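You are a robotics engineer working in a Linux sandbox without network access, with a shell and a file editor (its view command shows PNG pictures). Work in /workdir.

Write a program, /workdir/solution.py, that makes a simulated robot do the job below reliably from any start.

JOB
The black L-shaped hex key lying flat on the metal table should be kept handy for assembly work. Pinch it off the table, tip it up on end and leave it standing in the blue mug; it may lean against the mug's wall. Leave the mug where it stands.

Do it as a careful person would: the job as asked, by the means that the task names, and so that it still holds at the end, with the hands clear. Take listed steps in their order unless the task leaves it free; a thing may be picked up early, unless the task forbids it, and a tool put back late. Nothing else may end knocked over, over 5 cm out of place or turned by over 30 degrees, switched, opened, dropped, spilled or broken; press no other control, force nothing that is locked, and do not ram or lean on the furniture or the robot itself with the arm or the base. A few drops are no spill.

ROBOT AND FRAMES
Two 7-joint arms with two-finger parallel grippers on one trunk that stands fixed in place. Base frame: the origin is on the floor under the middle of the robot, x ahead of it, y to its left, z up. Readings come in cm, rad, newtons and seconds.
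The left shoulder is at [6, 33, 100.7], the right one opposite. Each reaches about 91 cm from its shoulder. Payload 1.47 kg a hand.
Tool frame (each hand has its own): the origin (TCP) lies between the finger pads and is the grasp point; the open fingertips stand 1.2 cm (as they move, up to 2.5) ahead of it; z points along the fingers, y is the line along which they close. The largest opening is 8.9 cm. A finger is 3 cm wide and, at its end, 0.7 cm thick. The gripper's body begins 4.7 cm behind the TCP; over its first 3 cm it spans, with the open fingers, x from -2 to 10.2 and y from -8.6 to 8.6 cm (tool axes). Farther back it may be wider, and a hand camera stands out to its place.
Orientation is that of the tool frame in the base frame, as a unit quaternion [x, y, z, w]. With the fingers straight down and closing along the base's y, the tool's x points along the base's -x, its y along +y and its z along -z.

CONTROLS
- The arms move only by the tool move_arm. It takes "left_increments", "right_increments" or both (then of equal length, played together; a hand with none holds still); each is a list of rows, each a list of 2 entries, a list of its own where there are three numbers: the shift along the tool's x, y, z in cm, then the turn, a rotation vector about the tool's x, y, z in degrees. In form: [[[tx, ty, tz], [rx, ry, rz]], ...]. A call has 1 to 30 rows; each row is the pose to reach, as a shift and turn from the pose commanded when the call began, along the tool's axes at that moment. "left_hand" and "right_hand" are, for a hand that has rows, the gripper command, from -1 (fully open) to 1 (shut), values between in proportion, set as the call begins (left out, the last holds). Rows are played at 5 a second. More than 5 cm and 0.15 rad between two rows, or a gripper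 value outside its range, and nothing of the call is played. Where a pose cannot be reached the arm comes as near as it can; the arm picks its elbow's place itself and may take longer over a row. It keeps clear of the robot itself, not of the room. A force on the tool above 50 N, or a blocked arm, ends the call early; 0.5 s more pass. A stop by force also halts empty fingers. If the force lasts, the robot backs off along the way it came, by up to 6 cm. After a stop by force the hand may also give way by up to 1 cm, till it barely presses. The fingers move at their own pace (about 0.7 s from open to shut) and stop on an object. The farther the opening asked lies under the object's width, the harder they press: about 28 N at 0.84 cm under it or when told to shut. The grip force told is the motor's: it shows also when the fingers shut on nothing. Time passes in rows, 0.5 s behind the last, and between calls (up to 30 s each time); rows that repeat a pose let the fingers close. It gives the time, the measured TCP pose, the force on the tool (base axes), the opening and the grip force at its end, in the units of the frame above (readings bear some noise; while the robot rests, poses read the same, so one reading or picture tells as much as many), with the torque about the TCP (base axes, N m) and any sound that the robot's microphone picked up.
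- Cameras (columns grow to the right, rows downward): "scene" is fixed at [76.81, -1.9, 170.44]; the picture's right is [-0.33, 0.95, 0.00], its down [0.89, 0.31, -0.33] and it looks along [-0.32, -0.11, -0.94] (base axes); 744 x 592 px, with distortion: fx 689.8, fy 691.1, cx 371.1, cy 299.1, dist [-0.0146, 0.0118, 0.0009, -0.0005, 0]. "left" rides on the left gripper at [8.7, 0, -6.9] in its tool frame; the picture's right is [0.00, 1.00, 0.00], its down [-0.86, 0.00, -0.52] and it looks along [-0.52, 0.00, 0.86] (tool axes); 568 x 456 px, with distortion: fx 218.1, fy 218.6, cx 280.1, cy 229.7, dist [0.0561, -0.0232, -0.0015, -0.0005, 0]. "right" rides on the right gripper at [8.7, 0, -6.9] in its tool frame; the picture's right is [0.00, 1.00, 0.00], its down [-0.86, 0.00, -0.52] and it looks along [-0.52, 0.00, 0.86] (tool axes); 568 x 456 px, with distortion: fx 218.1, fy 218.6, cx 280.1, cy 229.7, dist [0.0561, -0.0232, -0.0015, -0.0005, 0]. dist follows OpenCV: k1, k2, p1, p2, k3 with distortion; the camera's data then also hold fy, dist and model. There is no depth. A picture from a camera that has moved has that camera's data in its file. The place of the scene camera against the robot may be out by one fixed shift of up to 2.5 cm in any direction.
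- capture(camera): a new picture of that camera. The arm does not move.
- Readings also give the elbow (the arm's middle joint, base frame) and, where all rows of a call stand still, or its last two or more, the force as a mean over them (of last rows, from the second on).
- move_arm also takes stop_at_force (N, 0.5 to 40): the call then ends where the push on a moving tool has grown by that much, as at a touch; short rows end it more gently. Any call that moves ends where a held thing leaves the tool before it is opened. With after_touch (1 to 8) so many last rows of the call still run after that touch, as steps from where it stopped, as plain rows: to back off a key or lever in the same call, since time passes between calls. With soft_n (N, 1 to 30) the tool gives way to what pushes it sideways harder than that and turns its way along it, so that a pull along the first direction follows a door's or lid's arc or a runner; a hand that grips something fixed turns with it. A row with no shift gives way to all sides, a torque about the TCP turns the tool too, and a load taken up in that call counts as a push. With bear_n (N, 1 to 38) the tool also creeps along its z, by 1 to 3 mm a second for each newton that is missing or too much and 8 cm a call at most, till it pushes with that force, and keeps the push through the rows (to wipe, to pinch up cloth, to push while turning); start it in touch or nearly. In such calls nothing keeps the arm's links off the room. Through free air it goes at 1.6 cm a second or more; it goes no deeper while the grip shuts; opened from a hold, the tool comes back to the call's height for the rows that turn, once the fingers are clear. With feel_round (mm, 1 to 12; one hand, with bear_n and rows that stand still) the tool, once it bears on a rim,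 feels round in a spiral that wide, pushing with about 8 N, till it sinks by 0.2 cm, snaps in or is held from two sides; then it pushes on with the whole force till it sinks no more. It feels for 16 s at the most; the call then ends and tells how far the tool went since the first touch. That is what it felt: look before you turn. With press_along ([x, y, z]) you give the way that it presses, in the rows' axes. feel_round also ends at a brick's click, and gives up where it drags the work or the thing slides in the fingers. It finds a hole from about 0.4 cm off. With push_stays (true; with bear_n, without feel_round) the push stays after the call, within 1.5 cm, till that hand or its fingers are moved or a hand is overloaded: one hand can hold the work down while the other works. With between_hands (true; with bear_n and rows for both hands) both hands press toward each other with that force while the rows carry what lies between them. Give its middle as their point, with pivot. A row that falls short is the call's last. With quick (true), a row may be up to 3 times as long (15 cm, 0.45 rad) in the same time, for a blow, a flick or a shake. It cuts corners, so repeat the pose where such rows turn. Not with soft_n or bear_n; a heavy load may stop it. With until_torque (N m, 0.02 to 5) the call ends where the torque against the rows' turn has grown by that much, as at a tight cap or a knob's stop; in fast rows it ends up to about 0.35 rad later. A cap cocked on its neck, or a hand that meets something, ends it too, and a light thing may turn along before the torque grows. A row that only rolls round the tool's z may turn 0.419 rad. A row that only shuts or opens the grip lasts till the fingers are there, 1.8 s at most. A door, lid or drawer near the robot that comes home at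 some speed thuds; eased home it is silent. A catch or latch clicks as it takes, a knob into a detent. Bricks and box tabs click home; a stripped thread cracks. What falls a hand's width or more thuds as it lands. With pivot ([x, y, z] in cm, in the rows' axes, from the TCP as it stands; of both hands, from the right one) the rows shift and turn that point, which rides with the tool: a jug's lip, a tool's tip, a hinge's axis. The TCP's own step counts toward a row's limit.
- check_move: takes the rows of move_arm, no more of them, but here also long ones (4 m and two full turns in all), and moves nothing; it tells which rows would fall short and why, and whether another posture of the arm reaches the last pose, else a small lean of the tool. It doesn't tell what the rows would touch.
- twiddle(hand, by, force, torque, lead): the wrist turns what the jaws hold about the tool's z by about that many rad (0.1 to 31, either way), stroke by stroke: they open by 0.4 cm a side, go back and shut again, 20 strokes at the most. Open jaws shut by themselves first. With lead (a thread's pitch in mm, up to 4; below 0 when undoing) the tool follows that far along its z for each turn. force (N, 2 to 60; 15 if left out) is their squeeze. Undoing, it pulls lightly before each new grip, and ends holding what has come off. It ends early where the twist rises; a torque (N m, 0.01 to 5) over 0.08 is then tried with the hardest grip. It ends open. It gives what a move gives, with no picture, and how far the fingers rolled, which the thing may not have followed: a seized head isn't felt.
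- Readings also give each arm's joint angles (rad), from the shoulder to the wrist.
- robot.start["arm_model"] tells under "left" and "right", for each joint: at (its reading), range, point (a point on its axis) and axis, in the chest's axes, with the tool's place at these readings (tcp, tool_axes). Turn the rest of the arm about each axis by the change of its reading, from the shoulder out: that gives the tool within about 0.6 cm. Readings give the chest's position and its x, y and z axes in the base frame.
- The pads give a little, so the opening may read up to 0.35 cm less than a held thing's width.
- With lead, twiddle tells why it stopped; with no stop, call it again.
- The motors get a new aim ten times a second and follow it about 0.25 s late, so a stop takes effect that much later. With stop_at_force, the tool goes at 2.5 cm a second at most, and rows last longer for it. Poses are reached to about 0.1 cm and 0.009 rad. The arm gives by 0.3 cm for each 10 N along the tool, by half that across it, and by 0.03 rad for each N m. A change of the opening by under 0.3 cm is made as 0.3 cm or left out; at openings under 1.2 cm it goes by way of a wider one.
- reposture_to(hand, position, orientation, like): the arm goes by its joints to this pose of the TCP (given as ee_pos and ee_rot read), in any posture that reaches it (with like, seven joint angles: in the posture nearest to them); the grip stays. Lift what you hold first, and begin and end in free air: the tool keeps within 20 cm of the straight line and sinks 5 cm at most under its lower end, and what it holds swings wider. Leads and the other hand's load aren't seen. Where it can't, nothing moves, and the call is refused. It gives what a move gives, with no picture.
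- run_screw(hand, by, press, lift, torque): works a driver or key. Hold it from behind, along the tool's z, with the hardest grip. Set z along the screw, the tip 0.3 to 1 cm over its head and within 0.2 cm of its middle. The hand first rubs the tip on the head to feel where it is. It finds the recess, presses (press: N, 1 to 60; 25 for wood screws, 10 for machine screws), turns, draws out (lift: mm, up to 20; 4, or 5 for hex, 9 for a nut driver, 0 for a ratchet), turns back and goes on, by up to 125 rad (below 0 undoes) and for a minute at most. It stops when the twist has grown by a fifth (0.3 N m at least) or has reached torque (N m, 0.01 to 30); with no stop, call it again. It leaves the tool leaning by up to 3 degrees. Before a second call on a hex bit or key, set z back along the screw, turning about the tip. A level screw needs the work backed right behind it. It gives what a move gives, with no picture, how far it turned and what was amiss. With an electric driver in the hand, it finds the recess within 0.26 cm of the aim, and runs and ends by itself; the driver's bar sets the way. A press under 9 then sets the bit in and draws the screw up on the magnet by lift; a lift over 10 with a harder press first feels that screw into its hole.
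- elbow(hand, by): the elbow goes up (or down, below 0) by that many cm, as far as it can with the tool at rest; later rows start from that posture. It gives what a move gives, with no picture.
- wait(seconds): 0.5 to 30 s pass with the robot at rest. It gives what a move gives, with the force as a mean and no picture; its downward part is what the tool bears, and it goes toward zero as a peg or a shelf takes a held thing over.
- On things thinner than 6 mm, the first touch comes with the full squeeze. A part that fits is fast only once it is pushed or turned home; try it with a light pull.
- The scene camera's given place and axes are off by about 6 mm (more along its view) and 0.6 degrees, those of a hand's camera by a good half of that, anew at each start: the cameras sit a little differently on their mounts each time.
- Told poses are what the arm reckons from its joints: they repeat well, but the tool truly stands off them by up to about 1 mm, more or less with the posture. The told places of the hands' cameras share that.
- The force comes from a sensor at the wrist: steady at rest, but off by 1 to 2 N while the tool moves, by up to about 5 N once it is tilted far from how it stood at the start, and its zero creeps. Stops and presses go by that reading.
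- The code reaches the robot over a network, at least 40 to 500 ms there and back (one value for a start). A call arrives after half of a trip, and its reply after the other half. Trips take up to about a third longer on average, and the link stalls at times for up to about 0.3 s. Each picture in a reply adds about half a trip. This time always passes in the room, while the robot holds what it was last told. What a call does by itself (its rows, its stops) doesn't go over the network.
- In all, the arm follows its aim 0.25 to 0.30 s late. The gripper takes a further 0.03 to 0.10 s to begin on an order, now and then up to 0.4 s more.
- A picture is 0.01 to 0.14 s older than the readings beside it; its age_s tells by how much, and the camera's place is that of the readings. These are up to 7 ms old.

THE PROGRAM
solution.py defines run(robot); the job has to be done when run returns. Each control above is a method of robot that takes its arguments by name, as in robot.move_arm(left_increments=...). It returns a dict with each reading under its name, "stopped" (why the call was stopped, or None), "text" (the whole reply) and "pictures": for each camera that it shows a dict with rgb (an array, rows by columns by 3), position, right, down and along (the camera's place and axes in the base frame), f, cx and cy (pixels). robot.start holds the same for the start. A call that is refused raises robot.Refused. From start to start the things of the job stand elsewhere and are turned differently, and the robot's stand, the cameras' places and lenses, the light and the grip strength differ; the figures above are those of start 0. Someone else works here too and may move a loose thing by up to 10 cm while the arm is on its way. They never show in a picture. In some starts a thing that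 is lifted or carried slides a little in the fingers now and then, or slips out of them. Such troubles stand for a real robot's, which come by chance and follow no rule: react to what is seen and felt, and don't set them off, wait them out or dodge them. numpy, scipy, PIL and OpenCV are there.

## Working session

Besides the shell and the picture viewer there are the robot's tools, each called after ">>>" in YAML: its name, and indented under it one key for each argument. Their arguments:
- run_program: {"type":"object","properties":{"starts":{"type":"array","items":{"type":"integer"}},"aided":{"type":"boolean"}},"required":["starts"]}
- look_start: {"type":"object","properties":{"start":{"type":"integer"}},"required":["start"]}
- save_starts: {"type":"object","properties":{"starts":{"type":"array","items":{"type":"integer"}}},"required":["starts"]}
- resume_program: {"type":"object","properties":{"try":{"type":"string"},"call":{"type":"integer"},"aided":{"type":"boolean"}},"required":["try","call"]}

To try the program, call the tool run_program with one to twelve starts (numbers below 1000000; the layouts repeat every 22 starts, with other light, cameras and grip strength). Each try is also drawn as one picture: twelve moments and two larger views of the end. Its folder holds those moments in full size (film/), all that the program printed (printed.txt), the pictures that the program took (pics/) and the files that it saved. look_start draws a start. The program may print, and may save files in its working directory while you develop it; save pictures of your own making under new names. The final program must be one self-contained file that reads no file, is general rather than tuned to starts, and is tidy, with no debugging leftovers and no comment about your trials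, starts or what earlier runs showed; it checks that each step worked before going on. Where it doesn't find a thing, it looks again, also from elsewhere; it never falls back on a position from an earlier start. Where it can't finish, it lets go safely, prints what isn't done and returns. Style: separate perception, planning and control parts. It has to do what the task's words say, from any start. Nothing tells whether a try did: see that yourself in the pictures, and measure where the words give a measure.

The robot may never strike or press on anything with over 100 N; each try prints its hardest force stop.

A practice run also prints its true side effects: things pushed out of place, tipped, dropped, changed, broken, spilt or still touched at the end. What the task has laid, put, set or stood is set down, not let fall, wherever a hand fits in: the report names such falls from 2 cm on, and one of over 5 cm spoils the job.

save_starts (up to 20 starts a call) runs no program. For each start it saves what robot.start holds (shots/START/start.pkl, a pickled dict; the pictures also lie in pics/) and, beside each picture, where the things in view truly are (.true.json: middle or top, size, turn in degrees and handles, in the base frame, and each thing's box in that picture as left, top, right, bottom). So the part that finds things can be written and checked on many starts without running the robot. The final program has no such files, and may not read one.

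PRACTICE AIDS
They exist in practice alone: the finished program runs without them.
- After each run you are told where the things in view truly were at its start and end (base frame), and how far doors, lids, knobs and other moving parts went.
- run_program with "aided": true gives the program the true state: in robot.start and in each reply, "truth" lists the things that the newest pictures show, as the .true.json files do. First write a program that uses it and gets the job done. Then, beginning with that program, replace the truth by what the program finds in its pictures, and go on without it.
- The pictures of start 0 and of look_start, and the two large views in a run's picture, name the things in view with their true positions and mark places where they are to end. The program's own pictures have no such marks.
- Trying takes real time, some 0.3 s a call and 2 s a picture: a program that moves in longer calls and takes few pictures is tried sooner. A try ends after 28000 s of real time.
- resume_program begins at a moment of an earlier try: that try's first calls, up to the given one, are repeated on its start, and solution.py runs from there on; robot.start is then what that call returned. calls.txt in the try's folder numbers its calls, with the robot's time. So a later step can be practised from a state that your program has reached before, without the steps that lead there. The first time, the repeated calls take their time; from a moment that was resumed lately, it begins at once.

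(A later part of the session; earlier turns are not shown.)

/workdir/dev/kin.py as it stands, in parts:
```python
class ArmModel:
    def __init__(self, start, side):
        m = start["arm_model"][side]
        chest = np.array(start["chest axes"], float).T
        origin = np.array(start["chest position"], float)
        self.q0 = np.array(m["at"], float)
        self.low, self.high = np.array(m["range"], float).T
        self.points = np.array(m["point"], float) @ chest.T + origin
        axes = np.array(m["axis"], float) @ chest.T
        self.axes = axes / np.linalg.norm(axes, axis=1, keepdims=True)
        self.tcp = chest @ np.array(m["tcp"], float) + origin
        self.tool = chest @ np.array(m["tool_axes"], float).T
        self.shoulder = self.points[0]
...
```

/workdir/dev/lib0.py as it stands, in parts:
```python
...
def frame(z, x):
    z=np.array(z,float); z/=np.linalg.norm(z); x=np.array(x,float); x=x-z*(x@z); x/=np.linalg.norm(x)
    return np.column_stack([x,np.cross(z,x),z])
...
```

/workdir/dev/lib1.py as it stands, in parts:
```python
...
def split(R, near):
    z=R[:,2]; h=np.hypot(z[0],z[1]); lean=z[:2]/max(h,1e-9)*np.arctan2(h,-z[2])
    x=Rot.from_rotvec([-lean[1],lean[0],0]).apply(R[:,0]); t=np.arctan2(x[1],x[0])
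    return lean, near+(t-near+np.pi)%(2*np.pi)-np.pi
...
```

View /tmp/a.png

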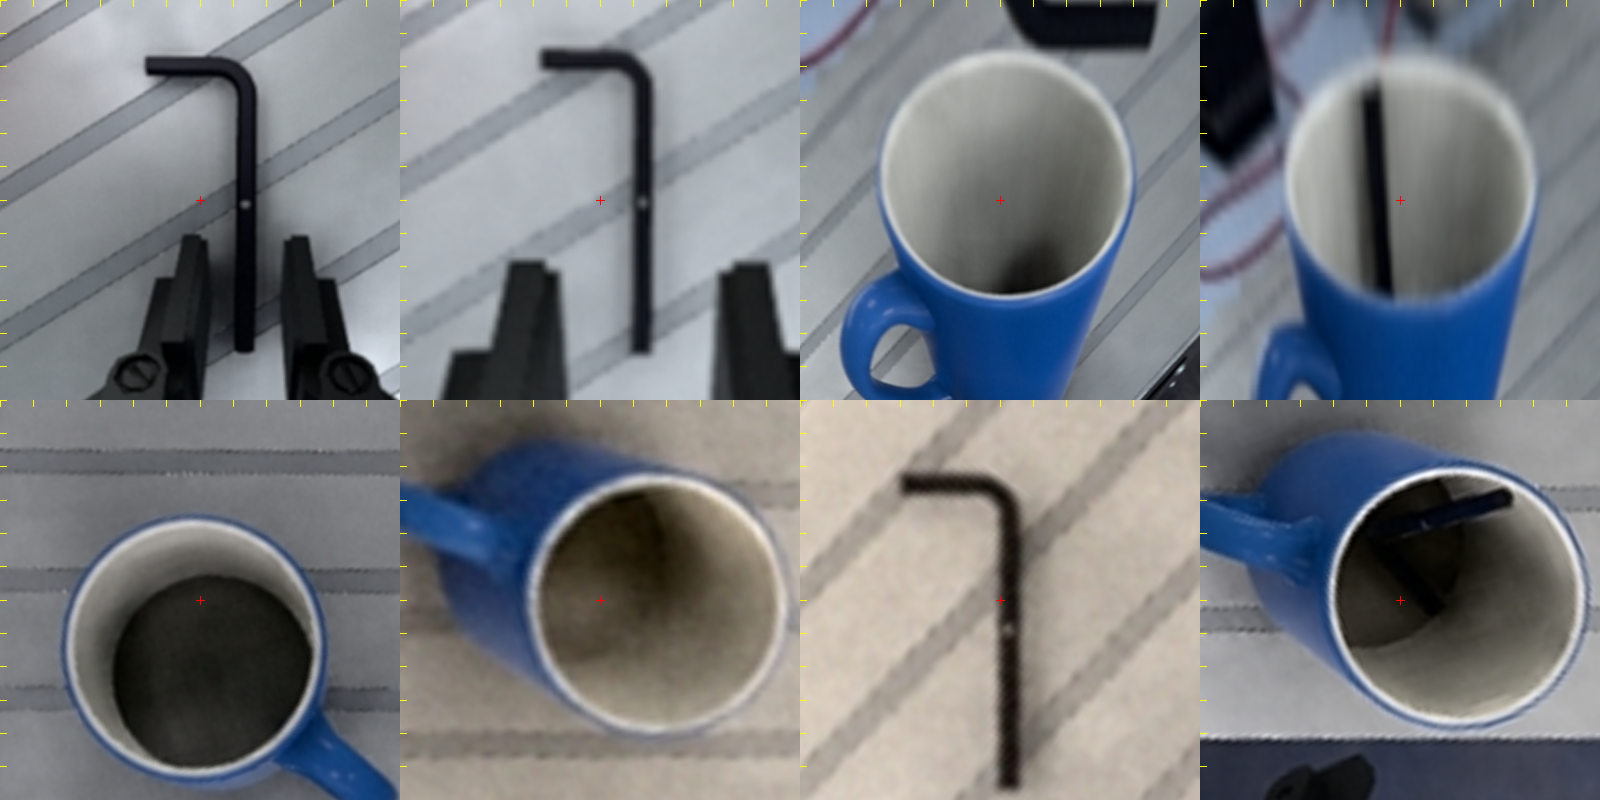

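```bash
cd /workdir/dev && cat > p1_geometry.py <<'E'
"""Pinch the hex key off the table, tip it up and stand it in the blue mug.

The key is pinched near the tip of its long arm with the hand leaning along it. Turning the
hand then hangs the key upright, short leg down, and it is lowered until it touches the mug's
floor. Where no arm can both pinch it that way and reach the mug, the key is first laid down
at a free spot from which one can.

Units are cm and rad; places are in the base frame unless said otherwise.
"""
from dataclasses import dataclass, replace

import cv2
import numpy as np
from scipy import ndimage, optimize
from scipy.spatial.transform import Rotation

# ======================================================================================
# Dimensions and geometry
# ======================================================================================

SIDES = ("left", "right")
UP = np.array([0.0, 0.0, 1.0])

TABLE_HEIGHT = 85.0                     # nominal; felt with the fingertips at each pinch
CLUTTER_HEIGHT = 14.0                   # assumed for whatever else stands on the table

KEY_LONG, KEY_SHORT = 9.17, 3.27        # along the axis, from each end to the other leg's axis
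KEY_BEND, KEY_RADIUS = 0.9, 0.32
MUG_HEIGHT, MUG_FLOOR = 9.5, 0.7
MUG_INNER, MUG_GLAZE, MUG_OUTER = 3.55, 3.74, 3.9   # the white inside ends at MUG_GLAZE
MUG_HANDLE = 7.8                        # how far the handle stands out from the mug's axis

FULL_OPENING = 8.9
PAD_CORNER = np.array([-1.55, 0.0, 2.55])           # lowest point of a leaning pinch (tool frame)
WRIST_BACK, WRIST_OFFSET, ARM_LENGTH = 24.7, 7.6, 64.9


def heading(angle):
    """Level unit vector(s) with that azimuth."""
    angle = np.asarray(angle, float)
    return np.stack([np.cos(angle), np.sin(angle), np.zeros_like(angle)], axis=-1)


def azimuth(vector):
    return np.arctan2(vector[..., 1], vector[..., 0])


def wrap(angle):
    return (angle + np.pi) % (2 * np.pi) - np.pi


def length(vector):
    return np.linalg.norm(vector, axis=-1)


def unit(vector):
    return vector / np.maximum(length(vector)[..., None], 1e-9)


def turn(rotation_vector):
    return Rotation.from_rotvec(np.asarray(rotation_vector, float)).as_matrix()


@dataclass(frozen=True)
class Pose:
    """Pose of a tool: TCP and axes (as columns) in the base frame."""
    place: np.ndarray
    axes: np.ndarray

    def to_base(self, points):
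        return points @ self.axes.T + self.place

    def to_tool(self, points):
        return (points - self.place) @ self.axes

    def shifted(self, shift):
        return Pose(self.place + shift, self.axes)


def key_outline_axis(step=0.4):
    """Points and tangents of the key's axis from tip to toe, in the key's own frame.

    That frame has its origin at the tip, x along the long arm and y along the short leg.
    """
    straight = np.arange(0.0, KEY_LONG - KEY_BEND, step)
    bend = np.linspace(0.0, np.pi / 2, 5)
    leg = np.linspace(KEY_BEND, KEY_SHORT, 8)[1:]
    points = np.vstack([
        np.outer(straight, [1, 0, 0]),
        [KEY_LONG - KEY_BEND, KEY_BEND, 0] + KEY_BEND * heading(bend - np.pi / 2),
        [KEY_LONG, 0, 0] + np.outer(leg, [0, 1, 0])])
    tangents = heading(np.concatenate([np.zeros(len(straight)), bend, np.full(len(leg), np.pi / 2)]))
    return points, tangents


KEY_AXIS, KEY_TANGENTS = key_outline_axis()


@dataclass(frozen=True)
class FlatKey:
    """A key (or an array of keys) lying on the table."""
    middle: np.ndarray      # of the long arm's axis
    yaw: float              # from the tip toward the bend
    hand: int               # +1: the short leg points to the left of that

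    def point(self, along, across=0.0):
        return (self.middle + (along - KEY_LONG / 2) * heading(self.yaw)
                + across * self.hand * heading(self.yaw + np.pi / 2))

    def pose(self):
        x, y = heading(self.yaw), self.hand * heading(self.yaw + np.pi / 2)
        return Pose(self.point(0.0), np.column_stack([x, y, np.cross(x, y)]))


E
cat > p2_perception.py <<'E'
# ======================================================================================
# Perception
# ======================================================================================

class View:
    """A picture with its camera, corrected by a shift; `hidden` marks pixels to be ignored."""

    def __init__(self, picture, shift=0.0, hidden=None):
        self.picture = picture
        self.place = np.asarray(picture["position"], float) + shift
        self.axes = np.array([picture[name] for name in ("right", "down", "along")], float).T
        self.rgb = np.asarray(picture["rgb"], np.float32)[:, :, :3]
        self.shown = np.ones(self.rgb.shape[:2], np.float32)
        if hidden is not None:
            self.shown[hidden] = 0.0
        self.shown[:2] = self.shown[-2:] = self.shown[:, :2] = self.shown[:, -2:] = 0.0
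        red, blue = self.rgb[..., 0], self.rgb[..., 2]
        self.light = self.rgb.max(axis=2)
        self.blue = np.clip((blue - red) / (blue + red + 40.0), 0.0, 1.0)

    def project(self, points):
        """Pixels (column, row) of points; those behind or far beside the camera fall outside."""
        local = (points - self.place) @ self.axes
        depth = np.maximum(local[..., 2], 1e-3)
        x, y = local[..., 0] / depth, local[..., 1] / depth
        k1, k2, p1, p2, k3 = self.picture.get("dist", np.zeros(5))
        r2 = np.minimum(x * x + y * y, 3.0)
        radial = 1 + r2 * (k1 + r2 * (k2 + r2 * k3))
        u = x * radial + 2 * p1 * x * y + p2 * (r2 + 2 * x * x)
        v = y * radial + 2 * p2 * x * y + p1 * (r2 + 2 * y * y)
        pixels = np.stack([self.picture["f"] * u + self.picture["cx"],
                           self.picture.get("fy", self.picture["f"]) * v + self.picture["cy"]], axis=-1)
        return np.clip(pixels, -1e4, 1e4)

    @staticmethod
    def at_pixels(channel, pixels):
        return ndimage.map_coordinates(channel, [pixels[..., 1], pixels[..., 0]], order=1)

    def sample(self, channel, points):
        return self.at_pixels(channel, self.project(points))

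    def shows(self, points):
        return self.sample(self.shown, points) > 0.99


class Grid:
    """A level raster over the arms' working area; the first index runs along x."""
    LOW, HIGH = np.array([35.0, -85.0]), np.array([110.0, 85.0])

    def __init__(self, cell):
        self.cell = cell
        self.x, self.y = (np.arange(low, high, cell) for low, high in zip(self.LOW, self.HIGH))

    def points(self, height):
        x, y = np.meshgrid(self.x, self.y, indexing="ij")
        return np.stack([x, y, np.full_like(x, height)], axis=-1)

    def look_up(self, raster, points):
        index = np.rint((points[..., :2] - self.LOW) / self.cell).astype(int)
        return raster[np.clip(index[..., 0], 0, len(self.x) - 1), np.clip(index[..., 1], 0, len(self.y) - 1)]

    def disk(self, diameter):
        size = int(diameter / self.cell) | 1
        return cv2.getStructuringElement(cv2.MORPH_ELLIPSE, (size, size))


def find_edges(view, channel, pixels, normals, span):
    """Nearest strong rise of the channel along each normal: its offset (px) and its height."""
    steps = np.arange(-span - 1.5, span + 1.51, 0.25)
    lines = pixels[:, None] + steps[:, None] * normals[:, None]
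    profile = view.at_pixels(channel, lines)
    slope = ndimage.gaussian_filter1d(profile, 3.0, axis=1, order=1, mode="nearest") * 4.0
    best = np.argmax(slope * np.exp(-0.5 * (steps / (1.5 * span)) ** 2) * (abs(steps) <= span), axis=1)
    near = abs(steps - steps[best][:, None]) <= 1.5
    peak = slope[np.arange(len(best)), best]
    weight = np.maximum(slope - 0.5 * peak[:, None], 0.0) * near
    offset = (weight * steps).sum(axis=1) / np.maximum(weight.sum(axis=1), 1e-9)
    clear = np.where(near, view.at_pixels(view.shown, lines), 1.0).min(axis=1) > 0.99
    return offset, np.where(clear, np.maximum(peak, 0.0), 0.0)


def fit_outline(targets, start, spread, full_rise, spans):
    """Fit parameters so that model outlines lie on rising edges of pictures.

    `targets` lists (view, channel, outline), where outline(parameters) gives points, outward
    directions and weights. `spread` is how far each parameter may be expected to stray from
    `start`, `full_rise` the slope of an edge that counts fully, and `spans` how far (px) to
    search in each round. Returns the parameters and the share of the outline that was matched.
    """
    start, spread = np.asarray(start, float), np.asarray(spread, float)
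    values = np.append(start, 0.0)      # the last value: how much blur widens the outline (px)
    for span in spans:
        found = []
        for view, channel, outline in targets:
            points, outward, weights = outline(values[:-1])
            pixels = view.project(points)
            normals = unit(view.project(points + 0.02 * outward) - pixels)
            offset, rise = find_edges(view, channel, pixels, normals, span)
            found.append((pixels + offset[:, None] * normals, normals,
                          weights * np.minimum(rise / full_rise, 1.0), weights * view.shows(points)))
        trust, possible = (np.concatenate([edges[i] for edges in found]) for i in (2, 3))

        def misses(trial, found=found):
            return np.concatenate([((view.project(outline(trial[:-1])[0]) - edges) * normals).sum(axis=1) + trial[-1]
                                   for (view, _, outline), (edges, normals, _, _) in zip(targets, found)])

        def residuals(trial, trust=trust, soft=max(0.25 * span, 0.6), misses=misses):
            miss = misses(trial)
            robust = np.sign(miss) * soft * np.sqrt(np.log1p((miss / soft) ** 2))
            return np.concatenate([trust * robust, (trial[:-1] - start) / spread, [trial[-1] / 0.4]])

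        values = optimize.least_squares(residuals, values, x_scale=np.append(spread, 0.4), max_nfev=15).x
    matched = trust[abs(misses(values)) < 1.0].sum() / max(possible.sum(), 1e-9)
    return values[:-1], matched


# ---- the key -------------------------------------------------------------------------

def key_silhouette(pose, eye, size=1.0):
    """Points, outward directions and weights of the key's outline as seen from `eye`."""
    axis, tangents = pose.to_base(KEY_AXIS * size), KEY_TANGENTS @ pose.axes.T
    beside = unit(np.cross(tangents, axis - eye))
    points = [axis[1:-1] + sign * KEY_RADIUS * beside[1:-1] for sign in (1, -1)]
    outward = [sign * beside[1:-1] for sign in (1, -1)]
    for end, sign in ((0, -1), (-1, 1)):
        onward, ray = sign * tangents[end], unit(axis[end] - eye)
        over_face = -np.sign(onward @ ray) * unit(ray - onward * (onward @ ray))
        points.append(axis[end] + 0.9 * KEY_RADIUS * over_face + np.outer([-0.1, 0, 0.1], beside[end]))
        outward.append(np.tile(onward, (3, 1)))
    points, outward = np.vstack(points), np.vstack(outward)
    weights = np.ones(len(points))
    weights[-6:] = 2.0
    return points, outward, weights


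def edge_contrast(view, points):
    """The slope that a black thing's edge has at least, before the background at those points."""
    return 0.12 * max(np.percentile(view.sample(view.light, points), 70), 50.0)


def spot_key(view, table_height):
    """Best match of a thin black L on a light ground: the key and the match's score (0 to 1)."""
    grid = Grid(0.2)
    cells = grid.points(table_height + KEY_RADIUS)
    shown, light = view.shows(cells), view.sample(view.light, cells)
    ground = cv2.morphologyEx(light * shown, cv2.MORPH_CLOSE, grid.disk(1.7))
    dark = np.where(shown & (ground > 55), 1 - light / np.maximum(ground, 1.0), 0.0)
    bare = np.where(shown & (ground > 55), np.clip(1.6 - 2 * dark, 0, 1), 0.0)
    dark = np.clip(1.5 * dark - 0.15, 0, 1)
    middles = cells[(dark > 0.5) & (dark >= ndimage.maximum_filter(dark, 3) - 0.15)]
    if not len(middles):
        return None, 0.0

    along = np.linspace(0.4, KEY_LONG - KEY_BEND, 10)
    across = np.array([1.2, 2.0, 2.8])
    parts = [(dark, [(u, 0.0) for u in along]),
             (dark, [(KEY_LONG, v) for v in across]),
             (bare, [(u, v) for u in along[:-1:2] for v in (-1.1, 1.1)]
              + [(KEY_LONG + u, 2.2) for u in (-1.1, 1.1)]),
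             (bare, [(-1.0, 0.0), (KEY_LONG + 1.1, 0.0), (KEY_LONG, KEY_SHORT + 1.0), (KEY_LONG, -1.1)])]
    best, best_score = None, 0.0
    for yaw in np.radians(np.arange(-180, 180, 4.0)):
        line = middles[:, None] + np.outer([-3.0, -1.5, 1.5, 3.0], heading(yaw))
        places = middles[grid.look_up(dark, line).mean(axis=1) > 0.4]
        for hand in (1, -1) if len(places) else ():
            keys = FlatKey(places, yaw, hand)
            score = np.prod([np.mean([grid.look_up(raster, keys.point(*spot)) for spot in spots], axis=0)
                             for raster, spots in parts], axis=0)
            if score.max() > best_score:
                best, best_score = FlatKey(places[score.argmax()], yaw, hand), score.max()
    return best, best_score


def measure_key(view, guess):
    """Refine a lying key's place and yaw on its outline. Also gives the share matched."""
    def as_key(values):
        return FlatKey(np.array([values[0], values[1], guess.middle[2]]), values[2], guess.hand)

    def outline(values):
        key = as_key(values)
        pose = key.pose().shifted((1 - values[3]) * KEY_LONG / 2 * heading(key.yaw))
        return key_silhouette(pose, view.place, values[3])

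    around = np.array([guess.point(u, v) for u in range(10) for v in (-1.2, 1.2)])
    values, matched = fit_outline([(view, view.light, outline)], [*guess.middle[:2], guess.yaw, 1.0],
                                  [1.0, 1.0, 0.2, 0.04], edge_contrast(view, around), (5, 3, 2))
    return as_key(values), matched


def find_key(view, table_height):
    """The key lying on the table, or None if the picture does not show it."""
    guess, score = spot_key(view, table_height)
    if score < 0.35:
        return None
    key, matched = measure_key(view, guess)
    return key if matched > 0.55 else None


# ---- the mug -------------------------------------------------------------------------

def spot_mug(view, table_height):
    """Best match of a white round opening with blue around it: its middle and the score."""
    grid = Grid(0.25)
    cells = grid.points(table_height + MUG_HEIGHT)
    pixels = view.project(cells)
    blue, white = (view.at_pixels(channel * view.shown, pixels) for channel in (view.blue, view.rgb[..., 0]))
    middles = cells[(blue < 0.25) & (ndimage.distance_transform_edt(blue < 0.3) * grid.cell < MUG_HANDLE - 2.5)]
    if not len(middles):
        return None, 0.0
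    spokes = heading(np.linspace(0, 2 * np.pi, 28, endpoint=False))

    def ring(raster, *radii):
        return np.max([grid.look_up(raster, middles[:, None] + radius * spokes) for radius in radii], axis=0)

    step = np.clip((ring(blue, 3.9, 4.15) - ring(blue, 3.3)) / 0.25, 0, 1)
    lining = np.clip(ring(white, 3.35, 3.6) / 90.0, 0, 1)
    neutral = np.clip(1.5 - ring(blue, 1.5, 2.8) / 0.16, 0, 1)
    score = (np.sqrt(step) * lining).mean(axis=1) * lining.mean(axis=1) * neutral.mean(axis=1) ** 2
    return middles[score.argmax()], score.max()


def measure_mug(view, guess):
    """Refine the middle of the mug's rim on the line between its white and its blue glaze."""
    spokes = heading(np.linspace(0, 2 * np.pi, 72, endpoint=False))

    def outline(values):
        return np.append(values, guess[2]) + MUG_GLAZE * spokes, spokes, np.ones(len(spokes))

    values, matched = fit_outline([(view, view.blue, outline)], guess[:2], [1.0, 1.0], 0.05, (5, 3, 2))
    return np.append(values, guess[2]), matched


def find_mug(view, table_height):
    """The middle of the mug's rim, or None if the picture does not show it."""
    guess, score = spot_mug(view, table_height)
    if score < 0.3:
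        return None
    rim, matched = measure_mug(view, guess)
    return rim if matched > 0.3 else None


E
cat > /tmp/t1.py <<'E'
import pickle,json,time,sys
exec(open('/workdir/dev/p1_geometry.py').read()); exec(open('/workdir/dev/p2_perception.py').read())
np.set_printoptions(precision=2,suppress=True,linewidth=150)
for i in range(int(sys.argv[1]),int(sys.argv[2])):
    s=pickle.load(open(f'/workdir/shots/{i}/start.pkl','rb'))
    t=json.load(open(f'/workdir/shots/{i}/pics/000_scene.true.json'))['things']
    k=t[0]; m=[x for x in t if x['name']=='mug' and 'top' in x][0]
    y=np.radians(k['yaw']); mid=np.array(k['centre'])+(KEY_LONG/2-4.75)*heading(y)-1.47*heading(y+np.pi/2)
    v=View(s['pictures']['scene']); t0=time.time()
    g,sc=spot_key(v,85); kk,ma=measure_key(v,g); t1=time.time()
    gm,sm=spot_mug(v,85); mm,mma=measure_mug(v,gm); t2=time.time()
    # next best with the true ones hidden
    hid=np.zeros(v.light.shape,np.uint8)
    for P,r in ((mid,5),(np.array(m['top'])+[0,0,8.8],6)):
        c=v.project(P); rr=length(v.project(P+[r,0,0])-c); cv2.circle(hid,(int(c[0]),int(c[1])),int(rr*1.3),1,-1)
    v2=View(s['pictures']['scene'],hidden=hid>0)
    print(i,'key',(kk.middle-mid)[:2],'%.1f'%np.degrees(wrap(kk.yaw-y)),kk.hand,'sc %.2f m %.2f next %.2f'%(sc,ma,spot_key(v2,85)[1]),'| mug',(mm-m['top'])[:2],'sc %.2f m %.2f next %.2f'%(sm,mma,spot_mug(v2,85)[1]),'t %.1f %.1f'%(t1-t0,t2-t1))
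E
python3 /tmp/t1.py 0 40
```

```text
0 key [ 0.06 -1.56] 0.0 1 sc 1.00 m 1.00 next 0.18 | mug [ 0.17 -1.62] sc 0.72 m 0.86 next 0.00 t 0.3 0.1
1 key [-0.22  0.56] 0.1 1 sc 1.00 m 1.00 next 0.30 | mug [-0.33  0.31] sc 0.78 m 0.85 next 0.23 t 0.3 0.1
2 key [-1.32  0.27] 0.0 1 sc 1.00 m 1.00 next 0.10 | mug [-1.22  0.16] sc 0.77 m 1.00 next 0.15 t 0.2 0.1
3 key [-0.77  1.34] 0.1 1 sc 1.00 m 1.00 next 0.32 | mug [-0.68  1.24] sc 0.71 m 0.78 next 0.29 t 0.2 0.1
4 key [1.38 0.42] -0.7 1 sc 1.00 m 0.97 next 0.15 | mug [1.38 0.21] sc 0.68 m 0.84 next 0.22 t 0.3 0.1
5 key [ 1.4  -0.48] -1.1 1 sc 0.99 m 1.00 next 0.42 | mug [ 0.78 -0.42] sc 0.65 m 0.71 next 0.28 t 0.3 0.1
6 key [ 2.38 -1.65] 0.6 1 sc 1.00 m 1.00 next 0.17 | mug [ 2.39 -1.97] sc 0.72 m 0.91 next 0.27 t 0.2 0.1
7 key [0.68 2.11] -0.4 1 sc 1.00 m 1.00 next 0.46 | mug [0.19 1.81] sc 0.73 m 0.90 next 0.12 t 0.3 0.0
8 key [0.65 1.62] 0.3 1 sc 0.99 m 1.00 next 0.32 | mug [0.65 1.5 ] sc 0.55 m 0.52 next 0.11 t 0.2 0.1
9 key [ 1.09 -1.19] -0.3 1 sc 0.99 m 1.00 next 0.10 | mug [ 1.16 -1.26] sc 0.77 m 0.88 next 0.00 t 0.2 0.1
10 key [-0.2 -1.5] -0.2 1 sc 0.91 m 1.00 next 0.21 | mug [ 0.05 -1.49] sc 0.45 m 0.43 next 0.21 t 0.2 0.1
11 key [-1.46  1.42] 0.1 1 sc 0.99 m 1.00 next 0.22 | mug [-1.24  0.92] sc 0.81 m 0.92 next 0.35 t 0.2 0.1
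12 key [-0.36  0.23] 0.3 1 sc 0.99 m 1.00 next 0.29 | mug [-0.29  0.25] sc 0.71 m 0.88 next 0.29 t 0.2 0.1
13 key [ 1.09 -0.03] 0.6 1 sc 0.93 m 1.00 next 0.54 | mug [ 1.63 -0.32] sc 0.80 m 0.87 next 0.27 t 0.3 0.1
14 key [ 0.9  -1.65] -1.0 1 sc 0.97 m 1.00 next 0.44 | mug [ 0.26 -1.57] sc 0.80 m 0.89 next 0.28 t 0.3 0.3
15 key [-0.32  0.45] -0.1 1 sc 1.00 m 1.00 next 0.11 | mug [-0.31  0.6 ] sc 0.68 m 0.93 next 0.08 t 0.2 0.1
16 key [0.83 1.43] -0.2 1 sc 1.00 m 1.00 next 0.27 | mug [0.8  1.22] sc 0.71 m 0.86 next 0.07 t 0.3 0.1
17 key [ 0.81 -0.37] 0.1 1 sc 1.00 m 0.99 next 0.21 | mug [ 1.05 -0.27] sc 0.82 m 0.89 next 0.33 t 0.3 0.1
18 key [-1.41  0.3 ] -0.0 1 sc 0.99 m 1.00 next 0.39 | mug [-1.44  0.18] sc 0.74 m 1.00 next 0.26 t 0.2 0.1
19 key [ 1.39 -1.08] 0.3 1 sc 1.00 m 1.00 next 0.07 | mug [ 1.33 -1.13] sc 0.70 m 0.77 next 0.00 t 0.2 0.0
20 key [-1.31 -0.63] 0.8 1 sc 1.00 m 1.00 next 0.16 | mug [-1.01 -0.82] sc 0.73 m 0.94 next 0.00 t 0.2 0.1
21 key [-0.11 -1.75] 0.2 1 sc 0.97 m 1.00 next 0.10 | mug [ 0.07 -2.25] sc 0.76 m 0.92 next 0.00 t 0.2 0.1
22 key [1.07 0.77] -0.9 1 sc 0.96 m 1.00 next 0.34 | mug [0.49 0.52] sc 0.72 m 0.87 next 0.34 t 0.3 0.1
23 key [ 1.62 -0.07] 0.9 1 sc 1.00 m 1.00 next 0.23 | mug [ 1.97 -0.15] sc 0.65 m 0.71 next 0.24 t 0.3 0.1
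24 key [-0.66 -0.54] -0.2 1 sc 0.76 m 1.00 next 0.26 | mug [-0.71 -0.59] sc 0.71 m 0.74 next 0.28 t 0.2 0.1
25 key [ 1.2  -0.34] -0.6 1 sc 1.00 m 1.00 next 0.43 | mug [ 1.04 -0.71] sc 0.85 m 0.86 next 0.00 t 0.3 0.1
26 key [ 0.54 -1.17] -0.5 1 sc 1.00 m 1.00 next 0.10 | mug [ 0.52 -1.47] sc 0.64 m 0.73 next 0.16 t 0.2 0.1
27 key [0.23 0.77] -0.4 1 sc 1.00 m 1.00 next 0.10 | mug [0.32 0.32] sc 0.74 m 0.84 next 0.27 t 0.3 0.1
28 key [-1.07 -1.33] 1.0 1 sc 1.00 m 1.00 next 0.06 | mug [-0.96 -1.49] sc 0.68 m 0.76 next 0.18 t 0.2 0.1
29 key [-0.54 -0.06] -0.3 1 sc 1.00 m 1.00 next 0.35 | mug [-0.33 -0.81] sc 0.72 m 0.81 next 0.07 t 0.2 0.1
30 key [0.42 1.19] 0.5 1 sc 1.00 m 1.00 next 0.33 | mug [0.55 0.82] sc 0.78 m 1.00 next 0.26 t 0.2 0.1
31 key [-0.67  2.25] -0.6 1 sc 1.00 m 1.00 next 0.21 | mug [-0.74  1.66] sc 0.85 m 0.97 next 0.00 t 0.2 0.1
32 key [-0.57 -0.57] -0.2 1 sc 0.99 m 1.00 next 0.11 | mug [-0.46 -0.64] sc 0.72 m 0.81 next 0.00 t 0.2 0.1
33 key [1.32 1.83] 0.0 1 sc 1.00 m 0.99 next 0.28 | mug [1.22 0.52] sc 0.82 m 0.95 next 0.39 t 0.3 0.1
34 key [-0.67 -0.54] 0.1 1 sc 0.98 m 1.00 next 0.36 | mug [-0.54 -0.55] sc 0.78 m 0.84 next 0.00 t 0.3 0.1
35 key [2.52 1.16] 0.3 1 sc 0.98 m 1.00 next 0.58 | mug [2.83 0.93] sc 0.81 m 0.89 next 0.31 t 0.3 0.1
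36 key [ 0.38 -1.43] -0.1 1 sc 0.97 m 1.00 next 0.44 | mug [ 0.73 -1.54] sc 0.60 m 0.58 next 0.26 t 0.2 0.1
37 key [1.4  0.21] -0.3 1 sc 0.99 m 1.00 next 0.20 | mug [ 1.21 -0.02] sc 0.83 m 1.00 next 0.00 t 0.2 0.1
38 key [0.34 0.02] -0.9 1 sc 0.93 m 1.00 next 0.13 | mug [ 0.17 -0.16] sc 0.71 m 0.91 next 0.08 t 0.2 0.1
39 key [-1.46 -0.34] -0.8 1 sc 1.00 m 1.00 next 0.24 | mug [-1.6  -0.34] sc 0.67 m 0.70 next 0.23 t 0.4 0.1
```

```bash
cd /workdir/dev && cat > p2b_table.py <<'E'
# ---- the table -----------------------------------------------------------------------

def bare_table(view, grid, key, rim):
    """Raster of the cells where the picture shows empty table, grown from around the key."""
    height = key.middle[2] - KEY_RADIUS
    cells = grid.points(height)
    pixels = view.project(cells)
    colours = np.stack([view.at_pixels(cv2.GaussianBlur(view.rgb[..., i], (0, 0), 1.0), pixels)
                        for i in range(3)], axis=-1)
    colours = cv2.morphologyEx(colours, cv2.MORPH_CLOSE, grid.disk(1.8))    # wipes out slots and key
    level = np.log(cv2.GaussianBlur(colours, (0, 0), 0.7) + 10.0)
    around = np.array([key.point(u, v) for u in range(10) for v in (-1.5, 1.5)])
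    against = level - np.median(grid.look_up(level, around), axis=0)
    tint = np.ptp(against, axis=-1)
    steep = cv2.morphologyEx(level.mean(axis=-1), cv2.MORPH_GRADIENT, grid.disk(1.2))
    plain = view.shows(cells) & (tint < 0.1) & (against.mean(axis=-1) > -0.55) & (steep < 0.16)
    labels, _ = ndimage.label(cv2.morphologyEx(plain.astype(np.uint8), cv2.MORPH_OPEN, grid.disk(2.5)))
    seeds = grid.look_up(labels, around)
    bare = np.isin(labels, seeds[seeds > 0])

    # The mug is accounted for by itself, so what it hides in this picture counts as table.
    hull = np.vstack([rim + (MUG_HANDLE + 1.0) * heading(np.linspace(0, 2 * np.pi, 16)) - depth * UP
                      for depth in (0.0, MUG_HEIGHT)])
    behind = np.zeros(view.light.shape, np.uint8)
    cv2.fillConvexPoly(behind, cv2.convexHull(view.project(hull).astype(np.int32)), 1)
    return bare, view.at_pixels(behind, pixels) > 0, view.shows(cells)
E
cat > /tmp/t2.py <<'E'
import pickle,json,time,sys
for f in 'p1_geometry p2_perception p2b_table'.split(): exec(open(f'/workdir/dev/{f}.py').read())
L=[]
for i in range(int(sys.argv[1]),int(sys.argv[2])):
    s=pickle.load(open(f'/workdir/shots/{i}/start.pkl','rb'))
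    v=View(s['pictures']['scene']); k=find_key(v,85); m=find_mug(v,85); g=Grid(0.35)
    b,beh,sh=bare_table(v,g,k,m)
    px=v.project(g.points(85)); im=np.stack([v.at_pixels(v.rgb[...,c],px) for c in (2,1,0)],-1)
    im[b]=im[b]*[0.6,1,0.6]; im=np.ascontiguousarray(im.astype(np.uint8)[30:,55:-55]); cv2.putText(im,str(i),(3,18),0,0.6,(0,255,255),2); L.append(im)
cv2.imwrite('/tmp/a.png',np.vstack([np.hstack(L[i:i+5]) for i in range(0,len(L),5)]))
E
python3 /tmp/t2.py 0 40
```

```text
(no output)
```

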